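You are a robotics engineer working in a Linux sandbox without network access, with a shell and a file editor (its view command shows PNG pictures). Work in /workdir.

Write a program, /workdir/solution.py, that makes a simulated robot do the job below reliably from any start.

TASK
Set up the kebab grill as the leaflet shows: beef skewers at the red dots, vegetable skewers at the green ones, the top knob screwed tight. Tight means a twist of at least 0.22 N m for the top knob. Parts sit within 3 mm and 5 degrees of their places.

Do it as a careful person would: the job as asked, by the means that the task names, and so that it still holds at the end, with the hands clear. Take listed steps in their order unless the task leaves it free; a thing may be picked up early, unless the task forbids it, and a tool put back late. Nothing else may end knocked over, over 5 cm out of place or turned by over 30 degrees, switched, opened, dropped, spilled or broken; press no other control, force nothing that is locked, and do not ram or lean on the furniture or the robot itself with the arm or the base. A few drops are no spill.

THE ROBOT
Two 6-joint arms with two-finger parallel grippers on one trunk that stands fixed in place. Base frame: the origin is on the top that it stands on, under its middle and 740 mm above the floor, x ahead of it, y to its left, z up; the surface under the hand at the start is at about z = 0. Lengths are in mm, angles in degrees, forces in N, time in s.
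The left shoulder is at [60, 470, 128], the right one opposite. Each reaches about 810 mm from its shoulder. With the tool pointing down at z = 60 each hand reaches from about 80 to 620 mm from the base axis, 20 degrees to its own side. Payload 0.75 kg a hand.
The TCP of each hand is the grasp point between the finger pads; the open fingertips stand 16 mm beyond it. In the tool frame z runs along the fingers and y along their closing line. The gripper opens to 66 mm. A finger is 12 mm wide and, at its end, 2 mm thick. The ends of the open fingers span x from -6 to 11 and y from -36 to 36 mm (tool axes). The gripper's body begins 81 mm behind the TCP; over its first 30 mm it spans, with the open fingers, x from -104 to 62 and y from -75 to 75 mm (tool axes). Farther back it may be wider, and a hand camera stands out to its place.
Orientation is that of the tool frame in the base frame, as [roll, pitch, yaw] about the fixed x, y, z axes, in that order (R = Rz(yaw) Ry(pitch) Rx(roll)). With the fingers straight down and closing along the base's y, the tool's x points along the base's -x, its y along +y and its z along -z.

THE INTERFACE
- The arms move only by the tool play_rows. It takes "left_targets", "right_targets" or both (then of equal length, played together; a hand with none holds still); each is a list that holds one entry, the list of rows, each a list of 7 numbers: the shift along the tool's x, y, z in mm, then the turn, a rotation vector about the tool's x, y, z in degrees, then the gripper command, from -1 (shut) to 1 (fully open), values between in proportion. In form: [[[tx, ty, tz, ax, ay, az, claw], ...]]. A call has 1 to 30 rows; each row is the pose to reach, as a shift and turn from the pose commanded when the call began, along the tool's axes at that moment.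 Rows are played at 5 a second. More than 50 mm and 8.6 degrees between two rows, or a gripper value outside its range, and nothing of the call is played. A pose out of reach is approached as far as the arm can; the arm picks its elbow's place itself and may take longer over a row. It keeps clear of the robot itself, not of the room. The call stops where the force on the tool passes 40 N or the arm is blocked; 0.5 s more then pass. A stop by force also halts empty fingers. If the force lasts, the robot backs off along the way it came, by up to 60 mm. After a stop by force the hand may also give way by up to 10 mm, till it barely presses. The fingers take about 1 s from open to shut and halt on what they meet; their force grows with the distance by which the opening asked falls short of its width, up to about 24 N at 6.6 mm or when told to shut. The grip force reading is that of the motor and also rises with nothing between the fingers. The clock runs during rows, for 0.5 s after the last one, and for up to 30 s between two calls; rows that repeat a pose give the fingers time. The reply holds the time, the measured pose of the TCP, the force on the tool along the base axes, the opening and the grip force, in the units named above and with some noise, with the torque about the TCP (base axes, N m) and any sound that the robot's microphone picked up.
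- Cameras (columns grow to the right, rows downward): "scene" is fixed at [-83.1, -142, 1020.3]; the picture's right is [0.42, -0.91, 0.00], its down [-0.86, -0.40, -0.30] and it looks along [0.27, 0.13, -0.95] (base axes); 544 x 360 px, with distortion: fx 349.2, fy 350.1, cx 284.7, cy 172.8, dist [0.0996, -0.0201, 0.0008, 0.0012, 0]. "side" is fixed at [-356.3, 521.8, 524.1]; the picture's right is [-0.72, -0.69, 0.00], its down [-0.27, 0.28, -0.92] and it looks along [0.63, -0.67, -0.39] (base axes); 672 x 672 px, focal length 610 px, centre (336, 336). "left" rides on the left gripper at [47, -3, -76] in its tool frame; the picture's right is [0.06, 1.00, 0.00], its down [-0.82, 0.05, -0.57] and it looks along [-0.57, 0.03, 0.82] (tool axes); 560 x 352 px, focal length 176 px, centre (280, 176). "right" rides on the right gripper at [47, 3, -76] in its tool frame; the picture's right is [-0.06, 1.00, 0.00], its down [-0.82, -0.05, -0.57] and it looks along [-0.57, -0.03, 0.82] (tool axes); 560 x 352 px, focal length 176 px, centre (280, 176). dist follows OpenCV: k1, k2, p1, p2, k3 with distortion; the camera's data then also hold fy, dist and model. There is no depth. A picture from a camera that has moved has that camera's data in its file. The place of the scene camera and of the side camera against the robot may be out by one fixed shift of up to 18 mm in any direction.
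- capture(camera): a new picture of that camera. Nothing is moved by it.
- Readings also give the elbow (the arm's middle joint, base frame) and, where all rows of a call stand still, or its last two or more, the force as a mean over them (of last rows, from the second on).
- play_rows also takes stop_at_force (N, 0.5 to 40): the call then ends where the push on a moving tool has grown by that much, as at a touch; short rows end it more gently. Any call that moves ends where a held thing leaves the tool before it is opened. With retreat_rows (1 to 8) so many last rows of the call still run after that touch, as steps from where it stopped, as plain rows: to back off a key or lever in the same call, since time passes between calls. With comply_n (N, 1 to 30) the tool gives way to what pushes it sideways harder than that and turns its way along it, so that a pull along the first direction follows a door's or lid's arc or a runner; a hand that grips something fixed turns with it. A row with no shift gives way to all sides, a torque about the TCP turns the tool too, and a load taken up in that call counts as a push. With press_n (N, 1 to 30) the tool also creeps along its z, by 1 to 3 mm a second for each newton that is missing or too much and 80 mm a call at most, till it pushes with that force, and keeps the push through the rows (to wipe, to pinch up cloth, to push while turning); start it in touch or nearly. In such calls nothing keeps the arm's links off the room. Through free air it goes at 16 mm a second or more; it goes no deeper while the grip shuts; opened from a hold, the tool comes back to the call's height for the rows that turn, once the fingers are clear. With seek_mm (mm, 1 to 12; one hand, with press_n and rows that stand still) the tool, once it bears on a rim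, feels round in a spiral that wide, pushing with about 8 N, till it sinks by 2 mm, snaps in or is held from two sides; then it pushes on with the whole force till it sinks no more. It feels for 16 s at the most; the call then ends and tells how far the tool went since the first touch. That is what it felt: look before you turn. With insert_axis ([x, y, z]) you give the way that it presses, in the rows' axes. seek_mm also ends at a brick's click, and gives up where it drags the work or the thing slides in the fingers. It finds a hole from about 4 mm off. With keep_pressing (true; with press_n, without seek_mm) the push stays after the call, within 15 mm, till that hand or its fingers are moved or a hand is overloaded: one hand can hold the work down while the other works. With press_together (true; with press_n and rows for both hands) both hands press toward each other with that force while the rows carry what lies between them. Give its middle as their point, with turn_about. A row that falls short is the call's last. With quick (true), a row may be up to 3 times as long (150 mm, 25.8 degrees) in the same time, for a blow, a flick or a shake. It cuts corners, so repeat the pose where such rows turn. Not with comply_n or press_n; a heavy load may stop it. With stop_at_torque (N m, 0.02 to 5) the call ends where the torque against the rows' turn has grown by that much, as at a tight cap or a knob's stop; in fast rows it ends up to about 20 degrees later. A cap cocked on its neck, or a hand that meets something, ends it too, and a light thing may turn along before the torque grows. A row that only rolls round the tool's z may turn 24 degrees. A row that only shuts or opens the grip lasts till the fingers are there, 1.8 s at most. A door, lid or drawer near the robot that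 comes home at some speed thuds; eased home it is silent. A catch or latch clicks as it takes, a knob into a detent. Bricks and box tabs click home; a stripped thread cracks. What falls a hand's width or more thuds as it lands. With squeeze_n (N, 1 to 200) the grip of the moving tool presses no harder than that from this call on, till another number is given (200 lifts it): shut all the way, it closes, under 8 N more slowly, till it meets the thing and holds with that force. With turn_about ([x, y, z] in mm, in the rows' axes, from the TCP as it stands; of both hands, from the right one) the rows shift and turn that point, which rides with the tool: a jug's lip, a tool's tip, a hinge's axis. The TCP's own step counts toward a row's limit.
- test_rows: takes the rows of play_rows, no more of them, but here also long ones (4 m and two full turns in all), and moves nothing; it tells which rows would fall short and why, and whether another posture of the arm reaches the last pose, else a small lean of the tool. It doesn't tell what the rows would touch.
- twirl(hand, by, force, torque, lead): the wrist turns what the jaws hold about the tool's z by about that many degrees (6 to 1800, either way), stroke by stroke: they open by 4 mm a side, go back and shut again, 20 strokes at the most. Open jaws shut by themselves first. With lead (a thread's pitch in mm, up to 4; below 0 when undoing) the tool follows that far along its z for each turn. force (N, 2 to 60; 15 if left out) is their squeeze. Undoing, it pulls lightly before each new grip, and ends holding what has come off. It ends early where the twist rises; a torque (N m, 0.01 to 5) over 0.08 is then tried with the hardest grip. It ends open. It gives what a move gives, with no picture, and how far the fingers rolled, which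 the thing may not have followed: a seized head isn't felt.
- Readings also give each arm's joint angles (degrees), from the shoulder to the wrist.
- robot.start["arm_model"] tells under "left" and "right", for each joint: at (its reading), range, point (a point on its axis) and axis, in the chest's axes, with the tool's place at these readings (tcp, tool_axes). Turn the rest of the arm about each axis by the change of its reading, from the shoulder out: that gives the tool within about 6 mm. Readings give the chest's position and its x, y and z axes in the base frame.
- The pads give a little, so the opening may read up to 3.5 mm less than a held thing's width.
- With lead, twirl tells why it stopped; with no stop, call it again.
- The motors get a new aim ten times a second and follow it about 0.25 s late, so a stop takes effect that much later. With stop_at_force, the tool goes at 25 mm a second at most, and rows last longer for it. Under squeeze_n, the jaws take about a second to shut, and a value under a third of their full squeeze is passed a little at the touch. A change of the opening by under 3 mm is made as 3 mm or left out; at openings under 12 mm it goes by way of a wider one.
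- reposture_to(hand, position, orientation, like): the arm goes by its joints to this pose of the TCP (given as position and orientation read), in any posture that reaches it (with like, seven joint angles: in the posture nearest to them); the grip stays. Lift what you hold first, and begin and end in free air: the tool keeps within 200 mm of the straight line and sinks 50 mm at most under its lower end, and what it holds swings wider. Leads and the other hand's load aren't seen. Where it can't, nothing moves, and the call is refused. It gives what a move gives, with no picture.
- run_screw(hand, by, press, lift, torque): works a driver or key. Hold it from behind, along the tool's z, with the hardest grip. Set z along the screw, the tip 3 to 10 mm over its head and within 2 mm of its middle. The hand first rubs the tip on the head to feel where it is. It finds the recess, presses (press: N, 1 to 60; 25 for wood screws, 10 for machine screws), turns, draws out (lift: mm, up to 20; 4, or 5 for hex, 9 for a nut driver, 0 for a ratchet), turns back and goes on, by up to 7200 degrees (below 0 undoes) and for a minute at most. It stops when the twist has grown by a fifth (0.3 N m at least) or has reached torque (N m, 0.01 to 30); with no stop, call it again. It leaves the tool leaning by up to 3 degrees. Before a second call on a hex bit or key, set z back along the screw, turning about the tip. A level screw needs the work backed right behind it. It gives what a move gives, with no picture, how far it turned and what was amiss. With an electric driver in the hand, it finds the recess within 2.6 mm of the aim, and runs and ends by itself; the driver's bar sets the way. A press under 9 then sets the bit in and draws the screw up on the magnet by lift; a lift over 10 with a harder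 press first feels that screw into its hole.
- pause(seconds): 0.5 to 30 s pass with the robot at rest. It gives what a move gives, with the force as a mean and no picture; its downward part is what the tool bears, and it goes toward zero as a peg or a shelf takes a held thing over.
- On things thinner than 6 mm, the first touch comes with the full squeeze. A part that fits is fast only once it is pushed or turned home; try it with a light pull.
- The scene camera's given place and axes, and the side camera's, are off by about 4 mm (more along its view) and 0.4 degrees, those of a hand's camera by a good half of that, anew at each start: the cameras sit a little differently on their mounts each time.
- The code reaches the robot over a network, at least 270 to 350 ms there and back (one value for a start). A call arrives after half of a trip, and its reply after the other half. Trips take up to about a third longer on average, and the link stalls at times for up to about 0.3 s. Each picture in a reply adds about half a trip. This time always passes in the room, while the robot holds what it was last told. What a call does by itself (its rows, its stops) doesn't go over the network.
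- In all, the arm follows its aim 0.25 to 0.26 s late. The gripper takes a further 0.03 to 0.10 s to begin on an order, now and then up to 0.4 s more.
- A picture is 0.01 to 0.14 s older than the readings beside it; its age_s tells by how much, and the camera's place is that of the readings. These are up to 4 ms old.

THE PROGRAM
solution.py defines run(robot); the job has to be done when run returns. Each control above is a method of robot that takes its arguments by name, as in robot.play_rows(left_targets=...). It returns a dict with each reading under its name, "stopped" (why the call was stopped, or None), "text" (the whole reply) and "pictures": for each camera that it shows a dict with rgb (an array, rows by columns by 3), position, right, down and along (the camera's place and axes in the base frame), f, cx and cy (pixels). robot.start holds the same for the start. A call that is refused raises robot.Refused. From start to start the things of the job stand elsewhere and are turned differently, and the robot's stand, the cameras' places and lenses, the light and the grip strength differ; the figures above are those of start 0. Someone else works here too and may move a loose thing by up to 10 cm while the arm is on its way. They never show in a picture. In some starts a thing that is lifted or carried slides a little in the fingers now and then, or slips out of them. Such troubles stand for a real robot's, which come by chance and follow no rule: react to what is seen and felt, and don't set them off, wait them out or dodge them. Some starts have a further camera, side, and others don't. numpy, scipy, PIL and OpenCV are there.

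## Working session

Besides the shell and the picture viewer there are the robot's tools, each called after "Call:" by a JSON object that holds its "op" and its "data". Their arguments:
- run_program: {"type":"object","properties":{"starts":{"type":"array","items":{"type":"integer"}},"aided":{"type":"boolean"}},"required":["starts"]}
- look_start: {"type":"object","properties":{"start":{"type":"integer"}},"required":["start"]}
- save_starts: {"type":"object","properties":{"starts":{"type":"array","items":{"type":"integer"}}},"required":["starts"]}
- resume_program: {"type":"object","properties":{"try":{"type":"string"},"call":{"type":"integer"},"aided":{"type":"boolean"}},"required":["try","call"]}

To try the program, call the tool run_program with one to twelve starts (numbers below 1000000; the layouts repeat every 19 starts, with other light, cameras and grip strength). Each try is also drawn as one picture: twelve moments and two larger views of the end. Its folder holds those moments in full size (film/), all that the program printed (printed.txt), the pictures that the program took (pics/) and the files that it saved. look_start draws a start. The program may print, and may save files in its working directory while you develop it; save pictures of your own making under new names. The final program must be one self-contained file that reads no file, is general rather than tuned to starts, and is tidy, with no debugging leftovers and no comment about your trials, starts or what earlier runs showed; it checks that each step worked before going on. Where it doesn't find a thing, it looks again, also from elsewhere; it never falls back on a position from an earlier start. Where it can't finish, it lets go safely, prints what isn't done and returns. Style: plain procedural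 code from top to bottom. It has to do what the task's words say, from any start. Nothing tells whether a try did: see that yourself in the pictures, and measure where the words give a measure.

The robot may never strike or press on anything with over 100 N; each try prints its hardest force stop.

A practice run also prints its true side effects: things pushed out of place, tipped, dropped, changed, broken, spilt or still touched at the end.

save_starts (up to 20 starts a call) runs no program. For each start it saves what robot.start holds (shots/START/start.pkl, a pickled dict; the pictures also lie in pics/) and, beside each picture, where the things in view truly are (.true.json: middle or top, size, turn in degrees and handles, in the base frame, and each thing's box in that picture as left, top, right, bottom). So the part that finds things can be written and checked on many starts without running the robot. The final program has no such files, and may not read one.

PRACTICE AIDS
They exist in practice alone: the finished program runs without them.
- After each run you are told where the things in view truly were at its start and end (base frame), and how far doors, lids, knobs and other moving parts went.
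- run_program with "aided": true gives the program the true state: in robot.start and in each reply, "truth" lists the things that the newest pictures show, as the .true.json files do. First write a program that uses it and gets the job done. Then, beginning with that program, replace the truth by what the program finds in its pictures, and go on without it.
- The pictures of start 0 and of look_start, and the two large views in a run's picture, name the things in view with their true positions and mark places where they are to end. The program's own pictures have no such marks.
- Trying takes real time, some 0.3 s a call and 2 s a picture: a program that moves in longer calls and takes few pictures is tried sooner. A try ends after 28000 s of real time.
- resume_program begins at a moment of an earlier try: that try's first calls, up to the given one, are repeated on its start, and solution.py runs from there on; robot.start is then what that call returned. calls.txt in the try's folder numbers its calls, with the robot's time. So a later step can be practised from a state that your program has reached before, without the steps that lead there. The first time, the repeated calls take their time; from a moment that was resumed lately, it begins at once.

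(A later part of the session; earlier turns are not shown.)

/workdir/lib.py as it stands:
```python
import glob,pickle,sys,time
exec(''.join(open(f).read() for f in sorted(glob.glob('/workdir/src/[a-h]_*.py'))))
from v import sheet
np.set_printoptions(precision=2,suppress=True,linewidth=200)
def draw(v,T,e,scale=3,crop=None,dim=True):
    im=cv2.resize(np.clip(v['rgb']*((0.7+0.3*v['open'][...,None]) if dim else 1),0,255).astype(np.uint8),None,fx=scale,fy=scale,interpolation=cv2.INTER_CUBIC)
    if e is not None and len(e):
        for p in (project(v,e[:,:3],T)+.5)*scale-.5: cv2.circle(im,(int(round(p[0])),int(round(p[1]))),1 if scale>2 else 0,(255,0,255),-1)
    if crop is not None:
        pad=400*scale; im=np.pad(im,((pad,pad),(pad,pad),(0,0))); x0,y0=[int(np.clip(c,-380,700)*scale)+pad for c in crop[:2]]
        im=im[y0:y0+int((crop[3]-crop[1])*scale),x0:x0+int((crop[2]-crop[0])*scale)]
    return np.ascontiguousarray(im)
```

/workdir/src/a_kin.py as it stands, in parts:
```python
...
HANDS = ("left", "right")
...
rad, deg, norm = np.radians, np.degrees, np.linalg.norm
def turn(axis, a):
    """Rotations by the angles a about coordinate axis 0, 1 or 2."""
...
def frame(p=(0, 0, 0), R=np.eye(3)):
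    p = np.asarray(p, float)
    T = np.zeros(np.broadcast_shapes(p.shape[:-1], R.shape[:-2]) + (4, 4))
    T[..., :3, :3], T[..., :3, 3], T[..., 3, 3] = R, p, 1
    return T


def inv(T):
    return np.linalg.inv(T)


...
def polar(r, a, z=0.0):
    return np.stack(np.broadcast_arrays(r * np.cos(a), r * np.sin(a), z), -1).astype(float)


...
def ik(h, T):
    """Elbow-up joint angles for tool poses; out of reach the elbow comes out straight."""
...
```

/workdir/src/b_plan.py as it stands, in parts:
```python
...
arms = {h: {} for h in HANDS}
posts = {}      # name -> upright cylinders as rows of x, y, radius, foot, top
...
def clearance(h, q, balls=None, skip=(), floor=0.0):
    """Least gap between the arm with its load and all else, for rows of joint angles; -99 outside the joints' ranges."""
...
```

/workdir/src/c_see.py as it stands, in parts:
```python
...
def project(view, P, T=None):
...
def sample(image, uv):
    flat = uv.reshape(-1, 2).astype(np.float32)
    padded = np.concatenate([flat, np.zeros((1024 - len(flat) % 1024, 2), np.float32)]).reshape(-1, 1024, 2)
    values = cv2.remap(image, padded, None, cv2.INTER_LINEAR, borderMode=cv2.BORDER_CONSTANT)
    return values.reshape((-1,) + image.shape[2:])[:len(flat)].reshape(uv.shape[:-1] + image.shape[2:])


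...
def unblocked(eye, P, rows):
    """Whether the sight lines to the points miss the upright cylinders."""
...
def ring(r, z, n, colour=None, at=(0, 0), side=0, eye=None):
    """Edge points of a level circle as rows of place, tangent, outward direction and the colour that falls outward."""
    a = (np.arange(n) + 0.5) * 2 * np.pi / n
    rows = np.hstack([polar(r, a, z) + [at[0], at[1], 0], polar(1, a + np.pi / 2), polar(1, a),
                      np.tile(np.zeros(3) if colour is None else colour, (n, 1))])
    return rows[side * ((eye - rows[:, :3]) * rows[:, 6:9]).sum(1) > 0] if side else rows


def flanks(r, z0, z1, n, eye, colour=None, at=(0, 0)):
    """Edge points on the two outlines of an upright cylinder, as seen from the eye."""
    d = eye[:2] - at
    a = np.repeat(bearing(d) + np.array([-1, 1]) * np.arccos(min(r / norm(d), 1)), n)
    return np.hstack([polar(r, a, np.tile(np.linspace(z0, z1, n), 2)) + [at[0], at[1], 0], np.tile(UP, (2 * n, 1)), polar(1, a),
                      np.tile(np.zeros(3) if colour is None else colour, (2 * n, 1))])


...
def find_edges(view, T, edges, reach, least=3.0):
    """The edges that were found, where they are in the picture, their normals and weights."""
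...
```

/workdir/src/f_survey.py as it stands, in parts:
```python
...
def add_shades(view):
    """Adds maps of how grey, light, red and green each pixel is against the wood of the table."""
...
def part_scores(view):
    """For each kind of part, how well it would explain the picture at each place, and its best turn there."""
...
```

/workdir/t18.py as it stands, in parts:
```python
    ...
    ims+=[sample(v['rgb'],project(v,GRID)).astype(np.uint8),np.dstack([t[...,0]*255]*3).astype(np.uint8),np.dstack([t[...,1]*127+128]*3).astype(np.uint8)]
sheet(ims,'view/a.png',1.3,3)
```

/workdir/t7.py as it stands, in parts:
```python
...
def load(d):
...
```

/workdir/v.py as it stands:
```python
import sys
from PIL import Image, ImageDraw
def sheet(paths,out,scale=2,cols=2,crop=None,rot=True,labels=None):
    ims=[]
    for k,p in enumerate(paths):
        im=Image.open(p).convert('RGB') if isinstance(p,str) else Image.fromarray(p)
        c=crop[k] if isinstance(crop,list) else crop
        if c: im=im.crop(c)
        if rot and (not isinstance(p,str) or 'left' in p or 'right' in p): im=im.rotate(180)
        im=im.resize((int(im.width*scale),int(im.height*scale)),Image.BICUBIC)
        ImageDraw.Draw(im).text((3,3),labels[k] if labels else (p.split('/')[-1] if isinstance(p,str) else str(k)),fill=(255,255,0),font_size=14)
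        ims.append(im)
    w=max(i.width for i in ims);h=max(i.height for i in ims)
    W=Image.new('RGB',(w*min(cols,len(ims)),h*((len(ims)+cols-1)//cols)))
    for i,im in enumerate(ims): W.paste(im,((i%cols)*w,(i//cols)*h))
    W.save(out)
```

```bash
cd /workdir && cat >> lib.py <<'E'
def load_out(d):
    O=pickle.load(open(d+'/out.pkl','rb'))
    for v in O.get('views',[]): v['rgb']=v['rgb'].astype(np.float32); v['open']=v['open'].astype(np.float32)
    return O
E
cat > t20.py <<'E'
exec(open('lib.py').read())
for s in (0,9,12,13):
    O=load_out('runs/006_start%d'%s)
    print(s,' '.join('%s%s%.0f%s'%(e.round(1),'+' if ok else '!',t,e2.round(1)) for e,ok,t,e2 in O['settle']).replace('  ',' ').replace('[ ','['))
O=load_out('runs/006_start13'); ims=[];labs=[]
for v in O['views']:
    if 'name' in v:
        c=project(v,v['p']); r=95 if v['name'][-3:] in('ard','wer','tar') else 55
        im=draw(v,v['T'],None,3,(c[0]-r,c[1]-r,c[0]+r,c[1]+r),False); ims.append(cv2.resize(im,(440,440),interpolation=cv2.INTER_AREA if r>60 else cv2.INTER_CUBIC)); labs.append(v['name'])
sheet(ims,'view/a.png',1,4,labels=labs)
E
python t20.py; tail -3 runs/006_start9/calls.txt
```

```text
0 [-0.  0.2 -0.9]+0[-0.  0.2 -0.9] [-0.7 -0.9 -1.7]+4[0.1 -0.3 1.3] [0.4 -0.9 -0.4]+1[-0.5 0.2 -1. ] [0.4 -0.5 -0.9]+0[0.4 -0.5 -0.9] [-0.2 0.4 -0.5]+0[-0.2 0.4 -0.5] [-0.3 -0. -0.7]+0[-0.3 -0. -0.7] [0.2 1. -1.2]+0[0.2 1. -1.2] [-1.3 0.7 -0.2]+2[-0.7 -0.2 0.3] [0.5 0.7 -2. ]+0[0.5 0.7 -2. ] [0.5 0.2 -1.1]+0[0.5 0.2 -1.1] [-0.3 0. -0.4]+0[-0.3 0. -0.4] [-0.4 0.7 -1.3]+0[-0.4 0.7 -1.3] [-1.1 0.8 -2.5]+1[0.2 0.3 1.4] [-0.2 -1.1 -1.9]+1[0.2 -0.8 -1.9]
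9 [-19.4  6.9 -19.6]!5[-18.3  3.9 -16.7]
12 [-1.6 0.5 1. ]+2[0.1 -0.1 -1.1] [-2.3 -1. -1.6]+1[-0.7 0.3 -1.3] [-0.2 -0.7 0. ]+0[-0.2 -0.7 0. ] [-0.7 -0.8 -0.9]+3[0.4 0.2 -0.8] [0.1 0.7 -0.2]+0[0.1 0.7 -0.2] [-0.1 -0.6 -0.2]+0[-0.1 -0.6 -0.2] [-0.5 -1.1 -0.3]+1[-0.5 -0.5 0.4] [-0.1 0.1 -1.9]+0[-0.1 0.1 -1.9] [-0.3 -0.5 1.4]+0[-0.3 -0.5 1.4] [-1.2 0.7 -1. ]+4[0.8 -0.1 -0.6] [-2.4 -1.2 -3.2]+1[0.7 -0.1 1. ] [-1.7 1.3 -1. ]+1[-0.6 0.  1.2] [-1.6 0.6 -1. ]+2[-0.5 0.2 -0.4] [0.3 -0.7 -0.6]+0[0.3 -0.7 -0.6]
13 [0.  0.6 -0.7]+0[0.  0.6 -0.7] [-0.8 0.2 -0.2]+0[-0.8 0.2 -0.2] [-1.1 1. -0.8]+2[-0.8 0.2 -1.1] [0.1 -1.7 -3. ]+2[0.5 -0.8 0.9] [-0.8 -1. -1. ]+3[0.8 -0.4 1.1] [0.4 0. 0. ]+0[0.4 0. 0. ] [-1.4 0.3 -1. ]+2[-0.2 -0.1 -1.1] [-0.5 -0.3 1. ]+0[-0.5 -0.3 1. ] [-1. -0.1 -0.9]+0[-1. -0.1 -0.9] [-0.5 -1.3 -1.8]+1[0.3 0.8 -1. ] [-1.2 -0.4 0.1]+3[0.6 0.6 0.6] [-0.1 0.4 -0.8]+0[-0.1 0.4 -0.8] [0.1 0.4 -1.4]+0[0.1 0.4 -1.4] [-0.3 -1.7 -1.4]+1[0.2 -0.2 -1.4]
54 184.9 s play_rows
55 185.9 s play_rows
56 186.3 s capture
```

View /workdir/view/a.png

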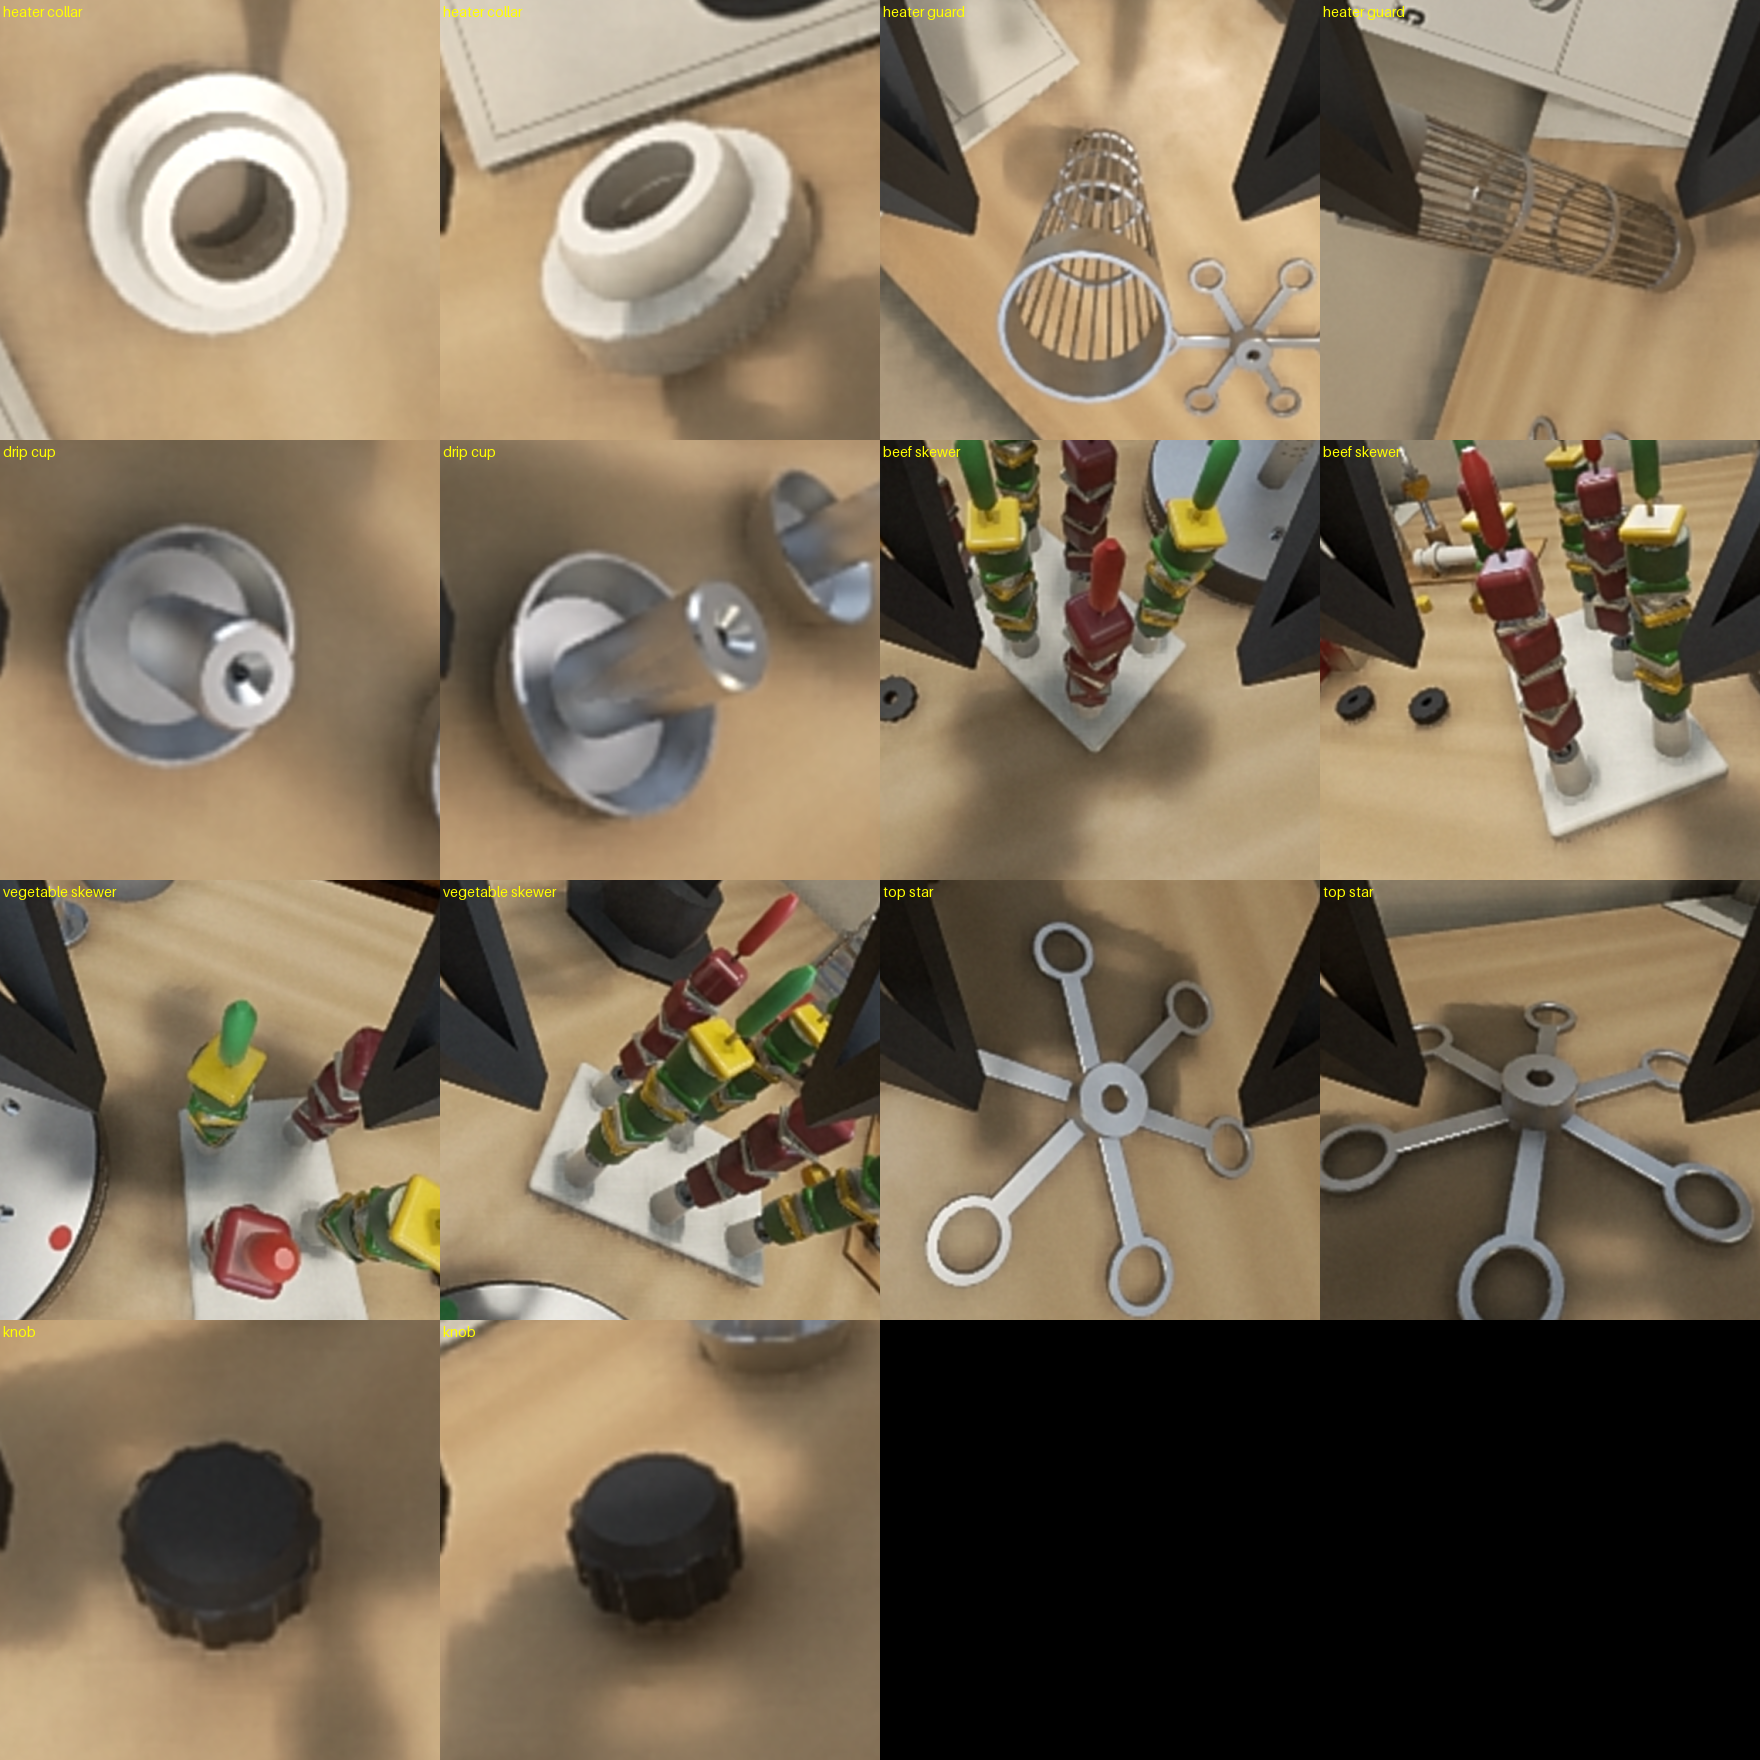

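```bash
cd /workdir && cat > t21.py <<'E'
exec(open('lib.py').read())
O=load_out('runs/006_start9'); v=O['views'][-1]; arms.update(O['arms']); posts['m']=[[0,0,5,0,5]]
print(deg(v['read']),deg(v['read']+arms['right']['offset']),deg(arms['right']['trim']),v['tool'][:3,3],clearance('right',v['read']+arms['right']['offset']), deg(ik('right',arms['right']['told'])))
st=pickle.load(open('shots/9/start.pkl','rb')); print([j['range'] for j in st['arm_model']['right']['joints']] if 'joints' in st['arm_model']['right'] else st['arm_model']['right'])
E
python t21.py; ls runs/006_start9/film
```

```text
[ -0.43 -24.34 148.4   24.47  73.69  -3.73] [  0.51 -24.33 148.64  23.98  70.8   -4.89] [0. 0. 0. 0. 0. 0.] [ 194.9  -392.15   77.44] [31.79] [  0.61 -20.48 154.49  28.71  69.64  -5.42]
{'at': [53.57, 25.89, 0.0, 51.22, 0.09, 104.2, 53.04], 'range': [[-175.0, 175.0], [-104.0, 70.0], [0.0, 0.0], [2.0, 178.0], [-175.0, 175.0], [-105.0, 126.0], [-175.0, 175.0]], 'point': [[60.0, -470.0, -48.0], [60.0, -470.0, 0.0], [60.0, -470.0, 0.0], [169.6, -321.5, 243.9], [285.4, -164.7, 288.6], [343.2, -86.2, 310.9], [341.7, -88.0, 206.2]], 'axis': [[0.0, 0.0, 1.0], [-0.8046, 0.5938, 0.0], [0.0, 0.0, 0.0], [-0.8046, 0.5938, 0.0], [0.5788, 0.7843, 0.2232], [-0.8048, 0.5935, 0.0016], [-0.0147, -0.0173, -0.9997]], 'slides': [False, False, False, False, False, False, False], 'tcp': [340.4, -89.7, 111.2], 'tool_axes': [[-0.9999, -0.0088, 0.0141], [-0.009, 0.9998, -0.0172], [-0.0139, -0.0173, -0.9998]]}
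00_0s.png
01_14s.png
02_28s.png
03_40s.png
04_57s.png
05_69s.png
06_87s.png
07_98s.png
08_121s.png
09_138s.png
10_171s.png
11_187s.png
```

```bash
cd /workdir && cat > t22.py <<'E'
exec(open('lib.py').read())
OS=[load_out('runs/006_start%d'%s) for s in (0,12,13)]
def dims(name,model,D0,sd,scale=4,r=55,yaw0=None,show=(0,1,2,3,4,5)):
    inst=[[v for v in O['views'] if v.get('name')==name] for O in OS]; keys=list(D0); D=np.array([D0[k] for k in keys],float); n=len(D)
    X=np.array([[*vs[0]['p'][:2],O['grill']['T'][2,3],(yaw0[i] if yaw0 else 0)] for i,(vs,O) in enumerate(zip(inst,OS))]); x0=np.r_[D,X.ravel()]; x=x0.copy()
    sig=np.r_[[sd.get(k,2) for k in keys],np.tile([3,3,.3,.05 if yaw0 else 1e-3],3)]
    def EP(x,i,v):
        p=x[n+4*i:n+4*i+4]; T=inv(frame(p[:3],turn(2,p[3])))@v['T']; return T,model(dict(zip(keys,x[:n])),T[:3,3])
    for reach in (4,3,2,1.5,1.5):
        A=np.diag(sig**-2.); b=(x-x0)/sig**2; rs=[]
        for i,vs in enumerate(inst):
            for v in vs:
                T,(e,ok)=EP(x,i,v); ok=ok&(sample(v['open'],project(v,e[:,:3],T))>.99); f,uv,nn,w=find_edges(v,T,e[ok],reach)
                idx=np.flatnonzero(ok)[[int(np.flatnonzero((e[ok][:,:9]==p).all(1))[0]) for p in f[:,:9]]]
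                def m(x): T,(e,_)=EP(x,i,v); return ((project(v,e[idx,:3],T)-uv)*nn).sum(1)
                r0=m(x); J=np.stack([(m(x+d)-r0)/1e-4 for d in np.eye(len(x))*1e-4],1); w=w/(1+(r0/(.3*reach))**2)**2/.4**2
                A+=(J.T*w)@J; b+=J.T@(w*r0); rs.append((np.abs(r0)<.7).sum()/ok.sum())
        x=x-np.linalg.solve(A,b)
    print(name,{k:round(float(a),1) for k,a in zip(keys,x)},np.array(rs),(x-x0)[n:].round(1))
    ims=[]
    for i,vs in enumerate(inst):
        for v in vs:
            T,(e,ok)=EP(x,i,v); c=project(v,v['p']); ims.append(cv2.resize(draw(v,T,e[ok],scale,(c[0]-r,c[1]-r,c[0]+r,c[1]+r),False),(400,400),interpolation=cv2.INTER_AREA))
    return [ims[i] for i in show if i<len(ims)]
def pack(eye,rings,sides,blocks):
    E=[];ok=[]
    for r,z,n,side,*at in rings:
        e=ring(r,z,n,None,at[0] if at else (0,0)); E.append(e); ok.append(side*((eye-e[:,:3])*e[:,6:9]).sum(1)>0 if side else np.ones(n,bool))
    for r,z0,z1,n in sides: E.append(flanks(r,z0,z1,n,eye)); ok.append(np.ones(2*n,bool))
    E=np.vstack(E); return E,np.concatenate(ok)&unblocked(eye,E[:,:3],blocks)
if __name__=='__main__':
  ims=[]
  ims+=dims('heater collar',lambda d,eye:pack(eye,[(d['rf'],d['zf'],40,0),(d['rb'],d['zb'],30,0),(d['ri'],d['zb'],24,0),(d['rf'],d['z0'],40,1),(d['rb2'],d['zf'],30,1)],[],[[0,0,d['rb']-.5,0,d['zb']-.5]]),dict(rf=28,zf=10,rb=16,zb=20,ri=12.7,z0=0,rb2=17.5),{},show=(0,1,3,5))
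  ims+=dims('drip cup',lambda d,eye:pack(eye,[(d['ro'],d['zr'],44,0),(d['rs'],d['zs'],20,0),(d['rc'],d['zs'],12,0),(d['rb'],d['zb'],40,-1)],[(d['rs2'],15,38,6)],[[0,0,7.5,0,41]]),dict(ro=25,zr=12,rs=8,zs=42,rc=4.3,rb=19,zb=2,rs2=8.5),{},show=(0,1,3,5))
  ims+=dims('knob',lambda d,eye:pack(eye,[(d['rt'],d['zt'],30,0),(d['ro'],d['zo'],36,-1),(d['ro'],d['z0'],36,1)],[(d['ro'],2,12,4)],[[0,0,10,0,10]]),dict(rt=14,zt=18,ro=16.5,zo=15,z0=0),{},show=(0,1,3,5))
  ims+=dims('heater guard',lambda d,eye:pack(eye,[(d['ro'],d['zt'],44,0),(d['ri'],d['zt'],44,0),(d['ro'],d['zb'],44,1),(d['ro'],d['z0'],30,1),(d['ro'],d['z1'],30,1)],[(d['ro'],146,162,4),(d['rw'],20,140,12)],[[0,0,1,0,1]]),dict(ro=23,ri=21,zt=164,zb=144,z0=0,z1=12,rw=23),{'z1':5,'zb':5},3,95,show=(0,1,2,3))
  sheet(ims,'view/a.png',1,4)
E
python t22.py
```

```text
heater collar {'rf': 28.0, 'zf': 10.9, 'rb': 16.8, 'zb': 20.4, 'ri': 12.9, 'z0': -0.5, 'rb2': 18.0} [0.31 0.52 0.4  0.33 0.32 0.64] [ 0.8  0.5 -0.1  0.   0.3  0.1 -0.2  0.  -1.  -0.8  0.3 -0. ]
drip cup {'ro': 25.7, 'zr': 11.8, 'rs': 8.6, 'zs': 41.9, 'rc': 4.2, 'rb': 19.8, 'zb': 2.7, 'rs2': 9.2} [0.6  0.62 0.56 0.66 0.56 0.59] [-0.  -0.1  0.  -0.   0.8  0.2 -0.   0.  -0.2  0.5  0.   0. ]
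knob {'rt': 13.8, 'zt': 20.1, 'ro': 16.9, 'zo': 15.2, 'z0': 0.4} [0.61 0.34 0.46 0.22 0.49 0.35] [ 0.2  0.3 -0.2  0.  -0.5  0.3 -0.  -0.  -0.5  0.4  0.3  0. ]
heater guard {'ro': 22.5, 'ri': 20.9, 'zt': 163.4, 'zb': 144.0, 'z0': -0.0, 'z1': 13.5, 'rw': 22.5} [0.52 0.52 0.52 0.48 0.57 0.43] [-0.2  0.9 -0.1  0.  -0.2  0.8  0.4 -0.  -0.4 -0.5 -0.3  0. ]
```

View /workdir/view/a.png

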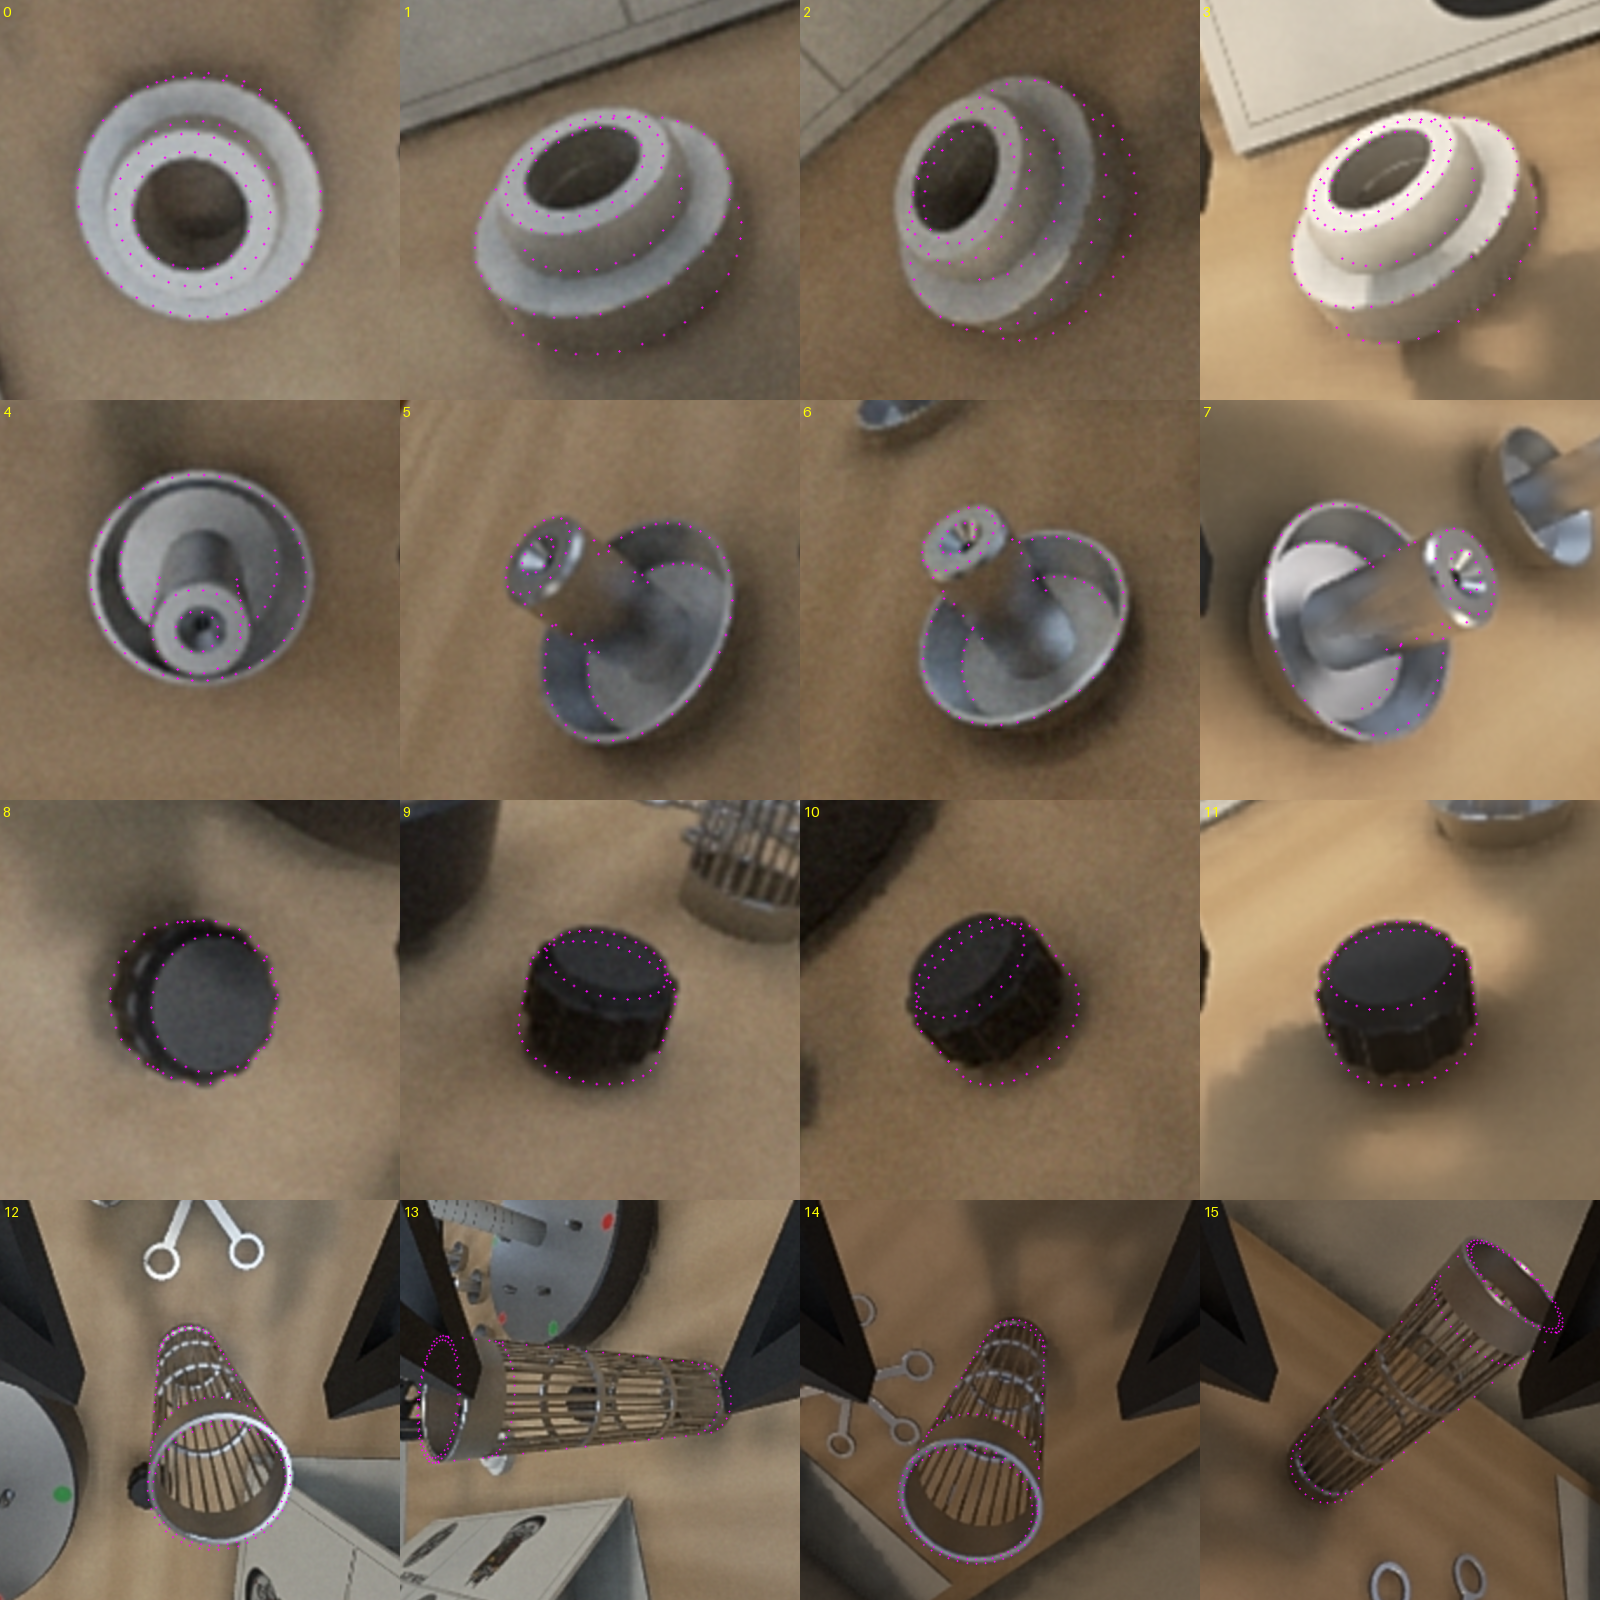

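```bash
cd /workdir && sed -i 's/np.tile(\[3,3,.3,/np.tile([3,3,3,/' t22.py && sed -i "s/for reach in (4,3,2,1.5,1.5)/for reach in (6,5,4,3,2,1.5,1.5)/" t22.py && cat > t23.py <<'E'
exec(open('t22.py').read().split("if __name__")[0])
for O in OS: print(O['grill']['T'][:3,3],[ (O['arms'][h]['mount']-O['arms'][h]['given mount'])[:3,3] for h in HANDS])
ims=[]
ims+=dims('heater collar',lambda d,eye:pack(eye,[(d['rf'],d['zf'],40,0),(d['rb'],d['zb'],30,0),(d['ri'],d['zb'],24,0),(d['rf'],d['z0'],40,1),(d['rb2'],d['zf'],30,1)],[],[[0,0,d['rb']-.5,0,d['zb']-.5]]),dict(rf=28,zf=10,rb=18,zb=20,ri=12.9,z0=0,rb2=19),{'zb':.01},show=(0,1,3,5))
ims+=dims('drip cup',lambda d,eye:pack(eye,[(d['ro'],d['zr'],44,0),(d['rs'],d['zs'],20,0),(d['rc'],d['zs'],12,0),(d['rb'],d['zb'],40,-1)],[(d['rs2'],15,38,6)],[[0,0,7.5,0,41]]),dict(ro=26,zr=12,rs=8.5,zs=42,rc=4.3,rb=20,zb=2,rs2=9.5),{'zs':.01},show=(0,1,3,5))
ims+=dims('knob',lambda d,eye:pack(eye,[(d['rt'],d['zt'],30,0),(d['ro'],d['zo'],36,-1),(d['ro'],d['z0'],36,1)],[(d['ro'],2,12,4)],[[0,0,10,0,10]]),dict(rt=14,zt=20,ro=16.5,zo=16,z0=2),{},show=(0,1,3,5))
sheet(ims,'view/a.png',1,4)
E
python t23.py
```

```text
[315.91  -7.22  -2.45] [array([1.09, 0.8 , 1.41]), array([ 0.11, -1.26,  2.43])]
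[307.06 -10.82  -0.5 ] [array([ 0.83, -0.96,  1.72]), array([-3.89, -0.54,  1.98])]
[315.36  27.78  -1.16] [array([ 1.72,  2.58, -2.83]), array([ 3.01,  2.4 , -3.33])]
heater collar {'rf': 27.9, 'zf': 9.5, 'rb': 18.0, 'zb': 20.0, 'ri': 12.3, 'z0': -1.5, 'rb2': 20.2} [0.91 0.86 0.89 0.95 0.86 0.9 ] [ 1.   0.8  1.4  0.   2.5  1.4  2.4 -0.  -2.  -1.7  2.5  0. ]
drip cup {'ro': 26.0, 'zr': 13.0, 'rs': 9.1, 'zs': 42.0, 'rc': 4.7, 'rb': 20.3, 'zb': 2.9, 'rs2': 9.9} [0.81 0.85 0.79 0.87 0.52 0.85] [ 0.9 -0.8  0.4  0.   1.7 -0.1  0.1 -0.  -0.9  2.5  1.4  0. ]
knob {'rt': 13.0, 'zt': 20.8, 'ro': 16.6, 'zo': 16.2, 'z0': 4.2} [0.82 0.7  0.72 0.8  0.77 0.81] [ 0.7 -1.4  1.9  0.  -0.8 -0.2  2.6  0.  -2.4  1.9  2.8 -0. ]
```

View /workdir/view/a.png

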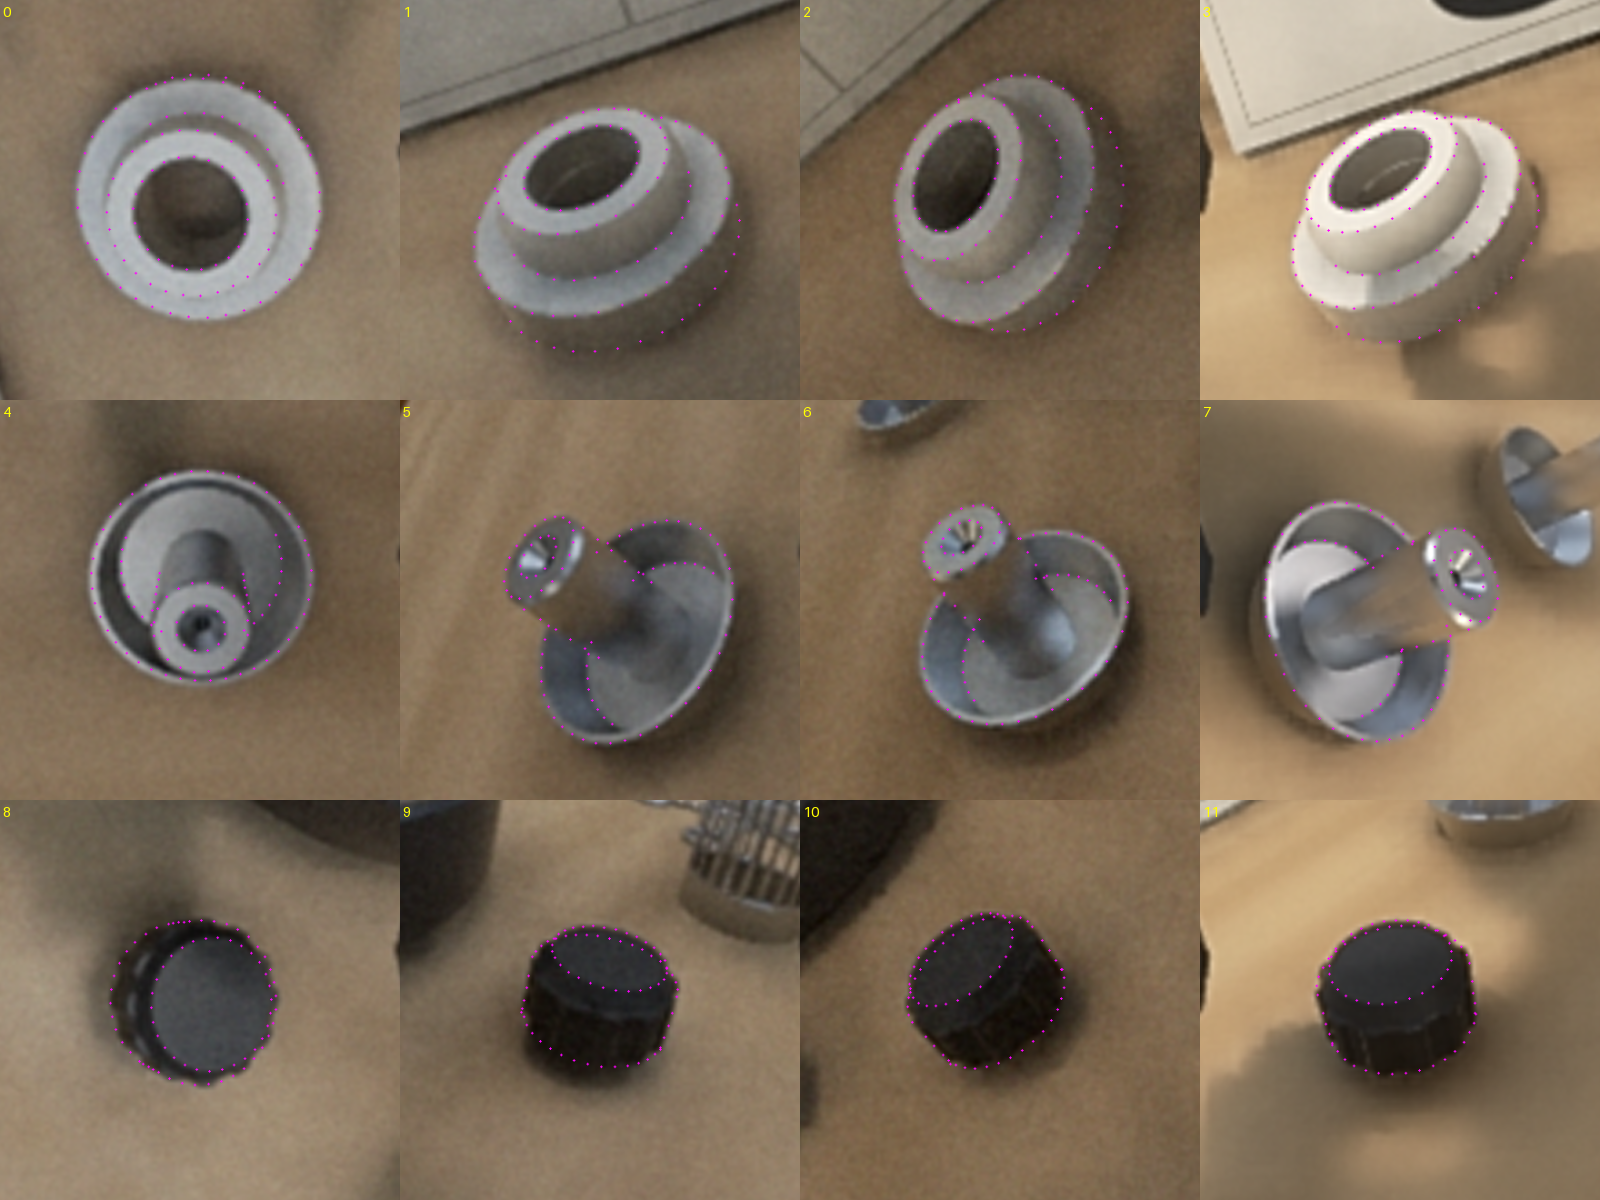

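```bash
cd /workdir && cat > t24.py <<'E'
exec(open('t22.py').read().split("if __name__")[0])
def star(d,eye):
    rings=[(d['rh'],d['zh'],24,0),(d['ri'],d['zh'],12,0)]
    for k in range(6):
        at=polar(d['R'],k*np.pi/3)[:2]; rings+=[(d['ro'],d['z'],20,-1,at),(d['rr'],d['z'],16,1,at),(d['rr'],d['z'],15,-1,at)]
    E,ok=pack(eye,rings,[],[[0,0,11.5,0,15]]); S=[]
    for k in range(6):
        for s in (-1,1):
            t=polar(1,k*np.pi/3); n=s*polar(1,k*np.pi/3+np.pi/2)
            for u in np.linspace(18,48,5): S.append(np.r_[t*u+n*d['w']+[0,0,d['zs']],t,n,0,0,0])
    S=np.array(S); return np.vstack([E,S]),np.r_[ok,((eye-S[:,:3])*S[:,6:9]).sum(1)<0]
yaws=[]
for O in OS:
    v=add_shades(O['views'][0]); S,Y=part_scores(v); yaws.append(Y['star'].ravel()[np.argmax(S['star'])])
ims=dims('top star',star,dict(rh=12,zh=16,ri=4.5,R=63,ro=11,rr=8,z=3,w=3.5,zs=3),{'zh':.01},3,95,yaws,show=(0,1,3,5))
for O in OS:
    for v in O['views']:
        if 'skewer' in v.get('name',''): v['p']=np.r_[v['p'][:2],175]
def handle(d,eye):
    E,ok=pack(eye,[(d['rt'],d['zt'],10,-1),(d['rb'],d['zb'],10,1)],[(d['r'],168,190,6)],[[0,0,1,0,1]]); return E,ok
ims+=dims('beef skewer',handle,dict(r=5,rt=2.5,zt=202,rb=3.5,zb=162),{},6,35,show=(0,1,3,5))
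ims+=dims('vegetable skewer',handle,dict(r=5,rt=2.5,zt=202,rb=3.5,zb=162),{},6,35,show=(0,1,3,5))
vs=[]
for s in (1,4,6):
    B,X,V=pickle.load(open('runs/004_start%d/kin.pkl'%s,'rb')); vs+=V
P=[(norm(v['Tk'][:3,3]-polar(63,k*np.pi/3,50))+v['Tk'][2,3]*.5,i,k) for i,v in enumerate(vs) for k in range(6) if sample(v['open'],project(v,polar(63,k*np.pi/3,50)[None],v['Tk']))[0]>.99]
for _,i,k in sorted(P)[:40:10]:
    v=vs[i]; at=polar(64,k*np.pi/3); c=project(v,at+[0,0,50],v['Tk']); e=np.vstack([ring(3.5,45.5,12,at=at),ring(3.5,55.5,12,at=at)])
    ims.append(cv2.resize(draw(v,v['Tk'],e,12,(c[0]-17,c[1]-17,c[0]+17,c[1]+17),False),(400,400)))
sheet(ims,'view/a.png',1,4)
E
python t24.py
```

```text
top star {'rh': 12.6, 'zh': 16.0, 'ri': 4.4, 'R': 61.2, 'ro': 10.5, 'rr': 9.0, 'z': 2.9, 'w': 3.7, 'zs': 4.1} [0.42 0.54 0.61 0.59 0.44 0.59] [-1.4  1.5 -2.3 -0.  -0.4  1.3 -0.4  0.   0.5 -0.5  1.8  0. ]
beef skewer {'r': 4.8, 'rt': 2.8, 'zt': 203.1, 'rb': 1.8, 'zb': 160.6} [0.74 0.91 0.86 0.75 0.5  0.91] [ 0.3 -0.9  0.5  0.  -0.8 -1.  -0.9 -0.   0.5  1.9 -0.4  0. ]
vegetable skewer {'r': 4.7, 'rt': 2.9, 'zt': 201.6, 'rb': 2.1, 'zb': 162.0} [0.91 0.69 0.77 0.77 0.95 0.67] [ 1.3  0.6 -0.6  0.   0.  -0.8  1.   0.   2.9  1.5 -1.2 -0. ]
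```

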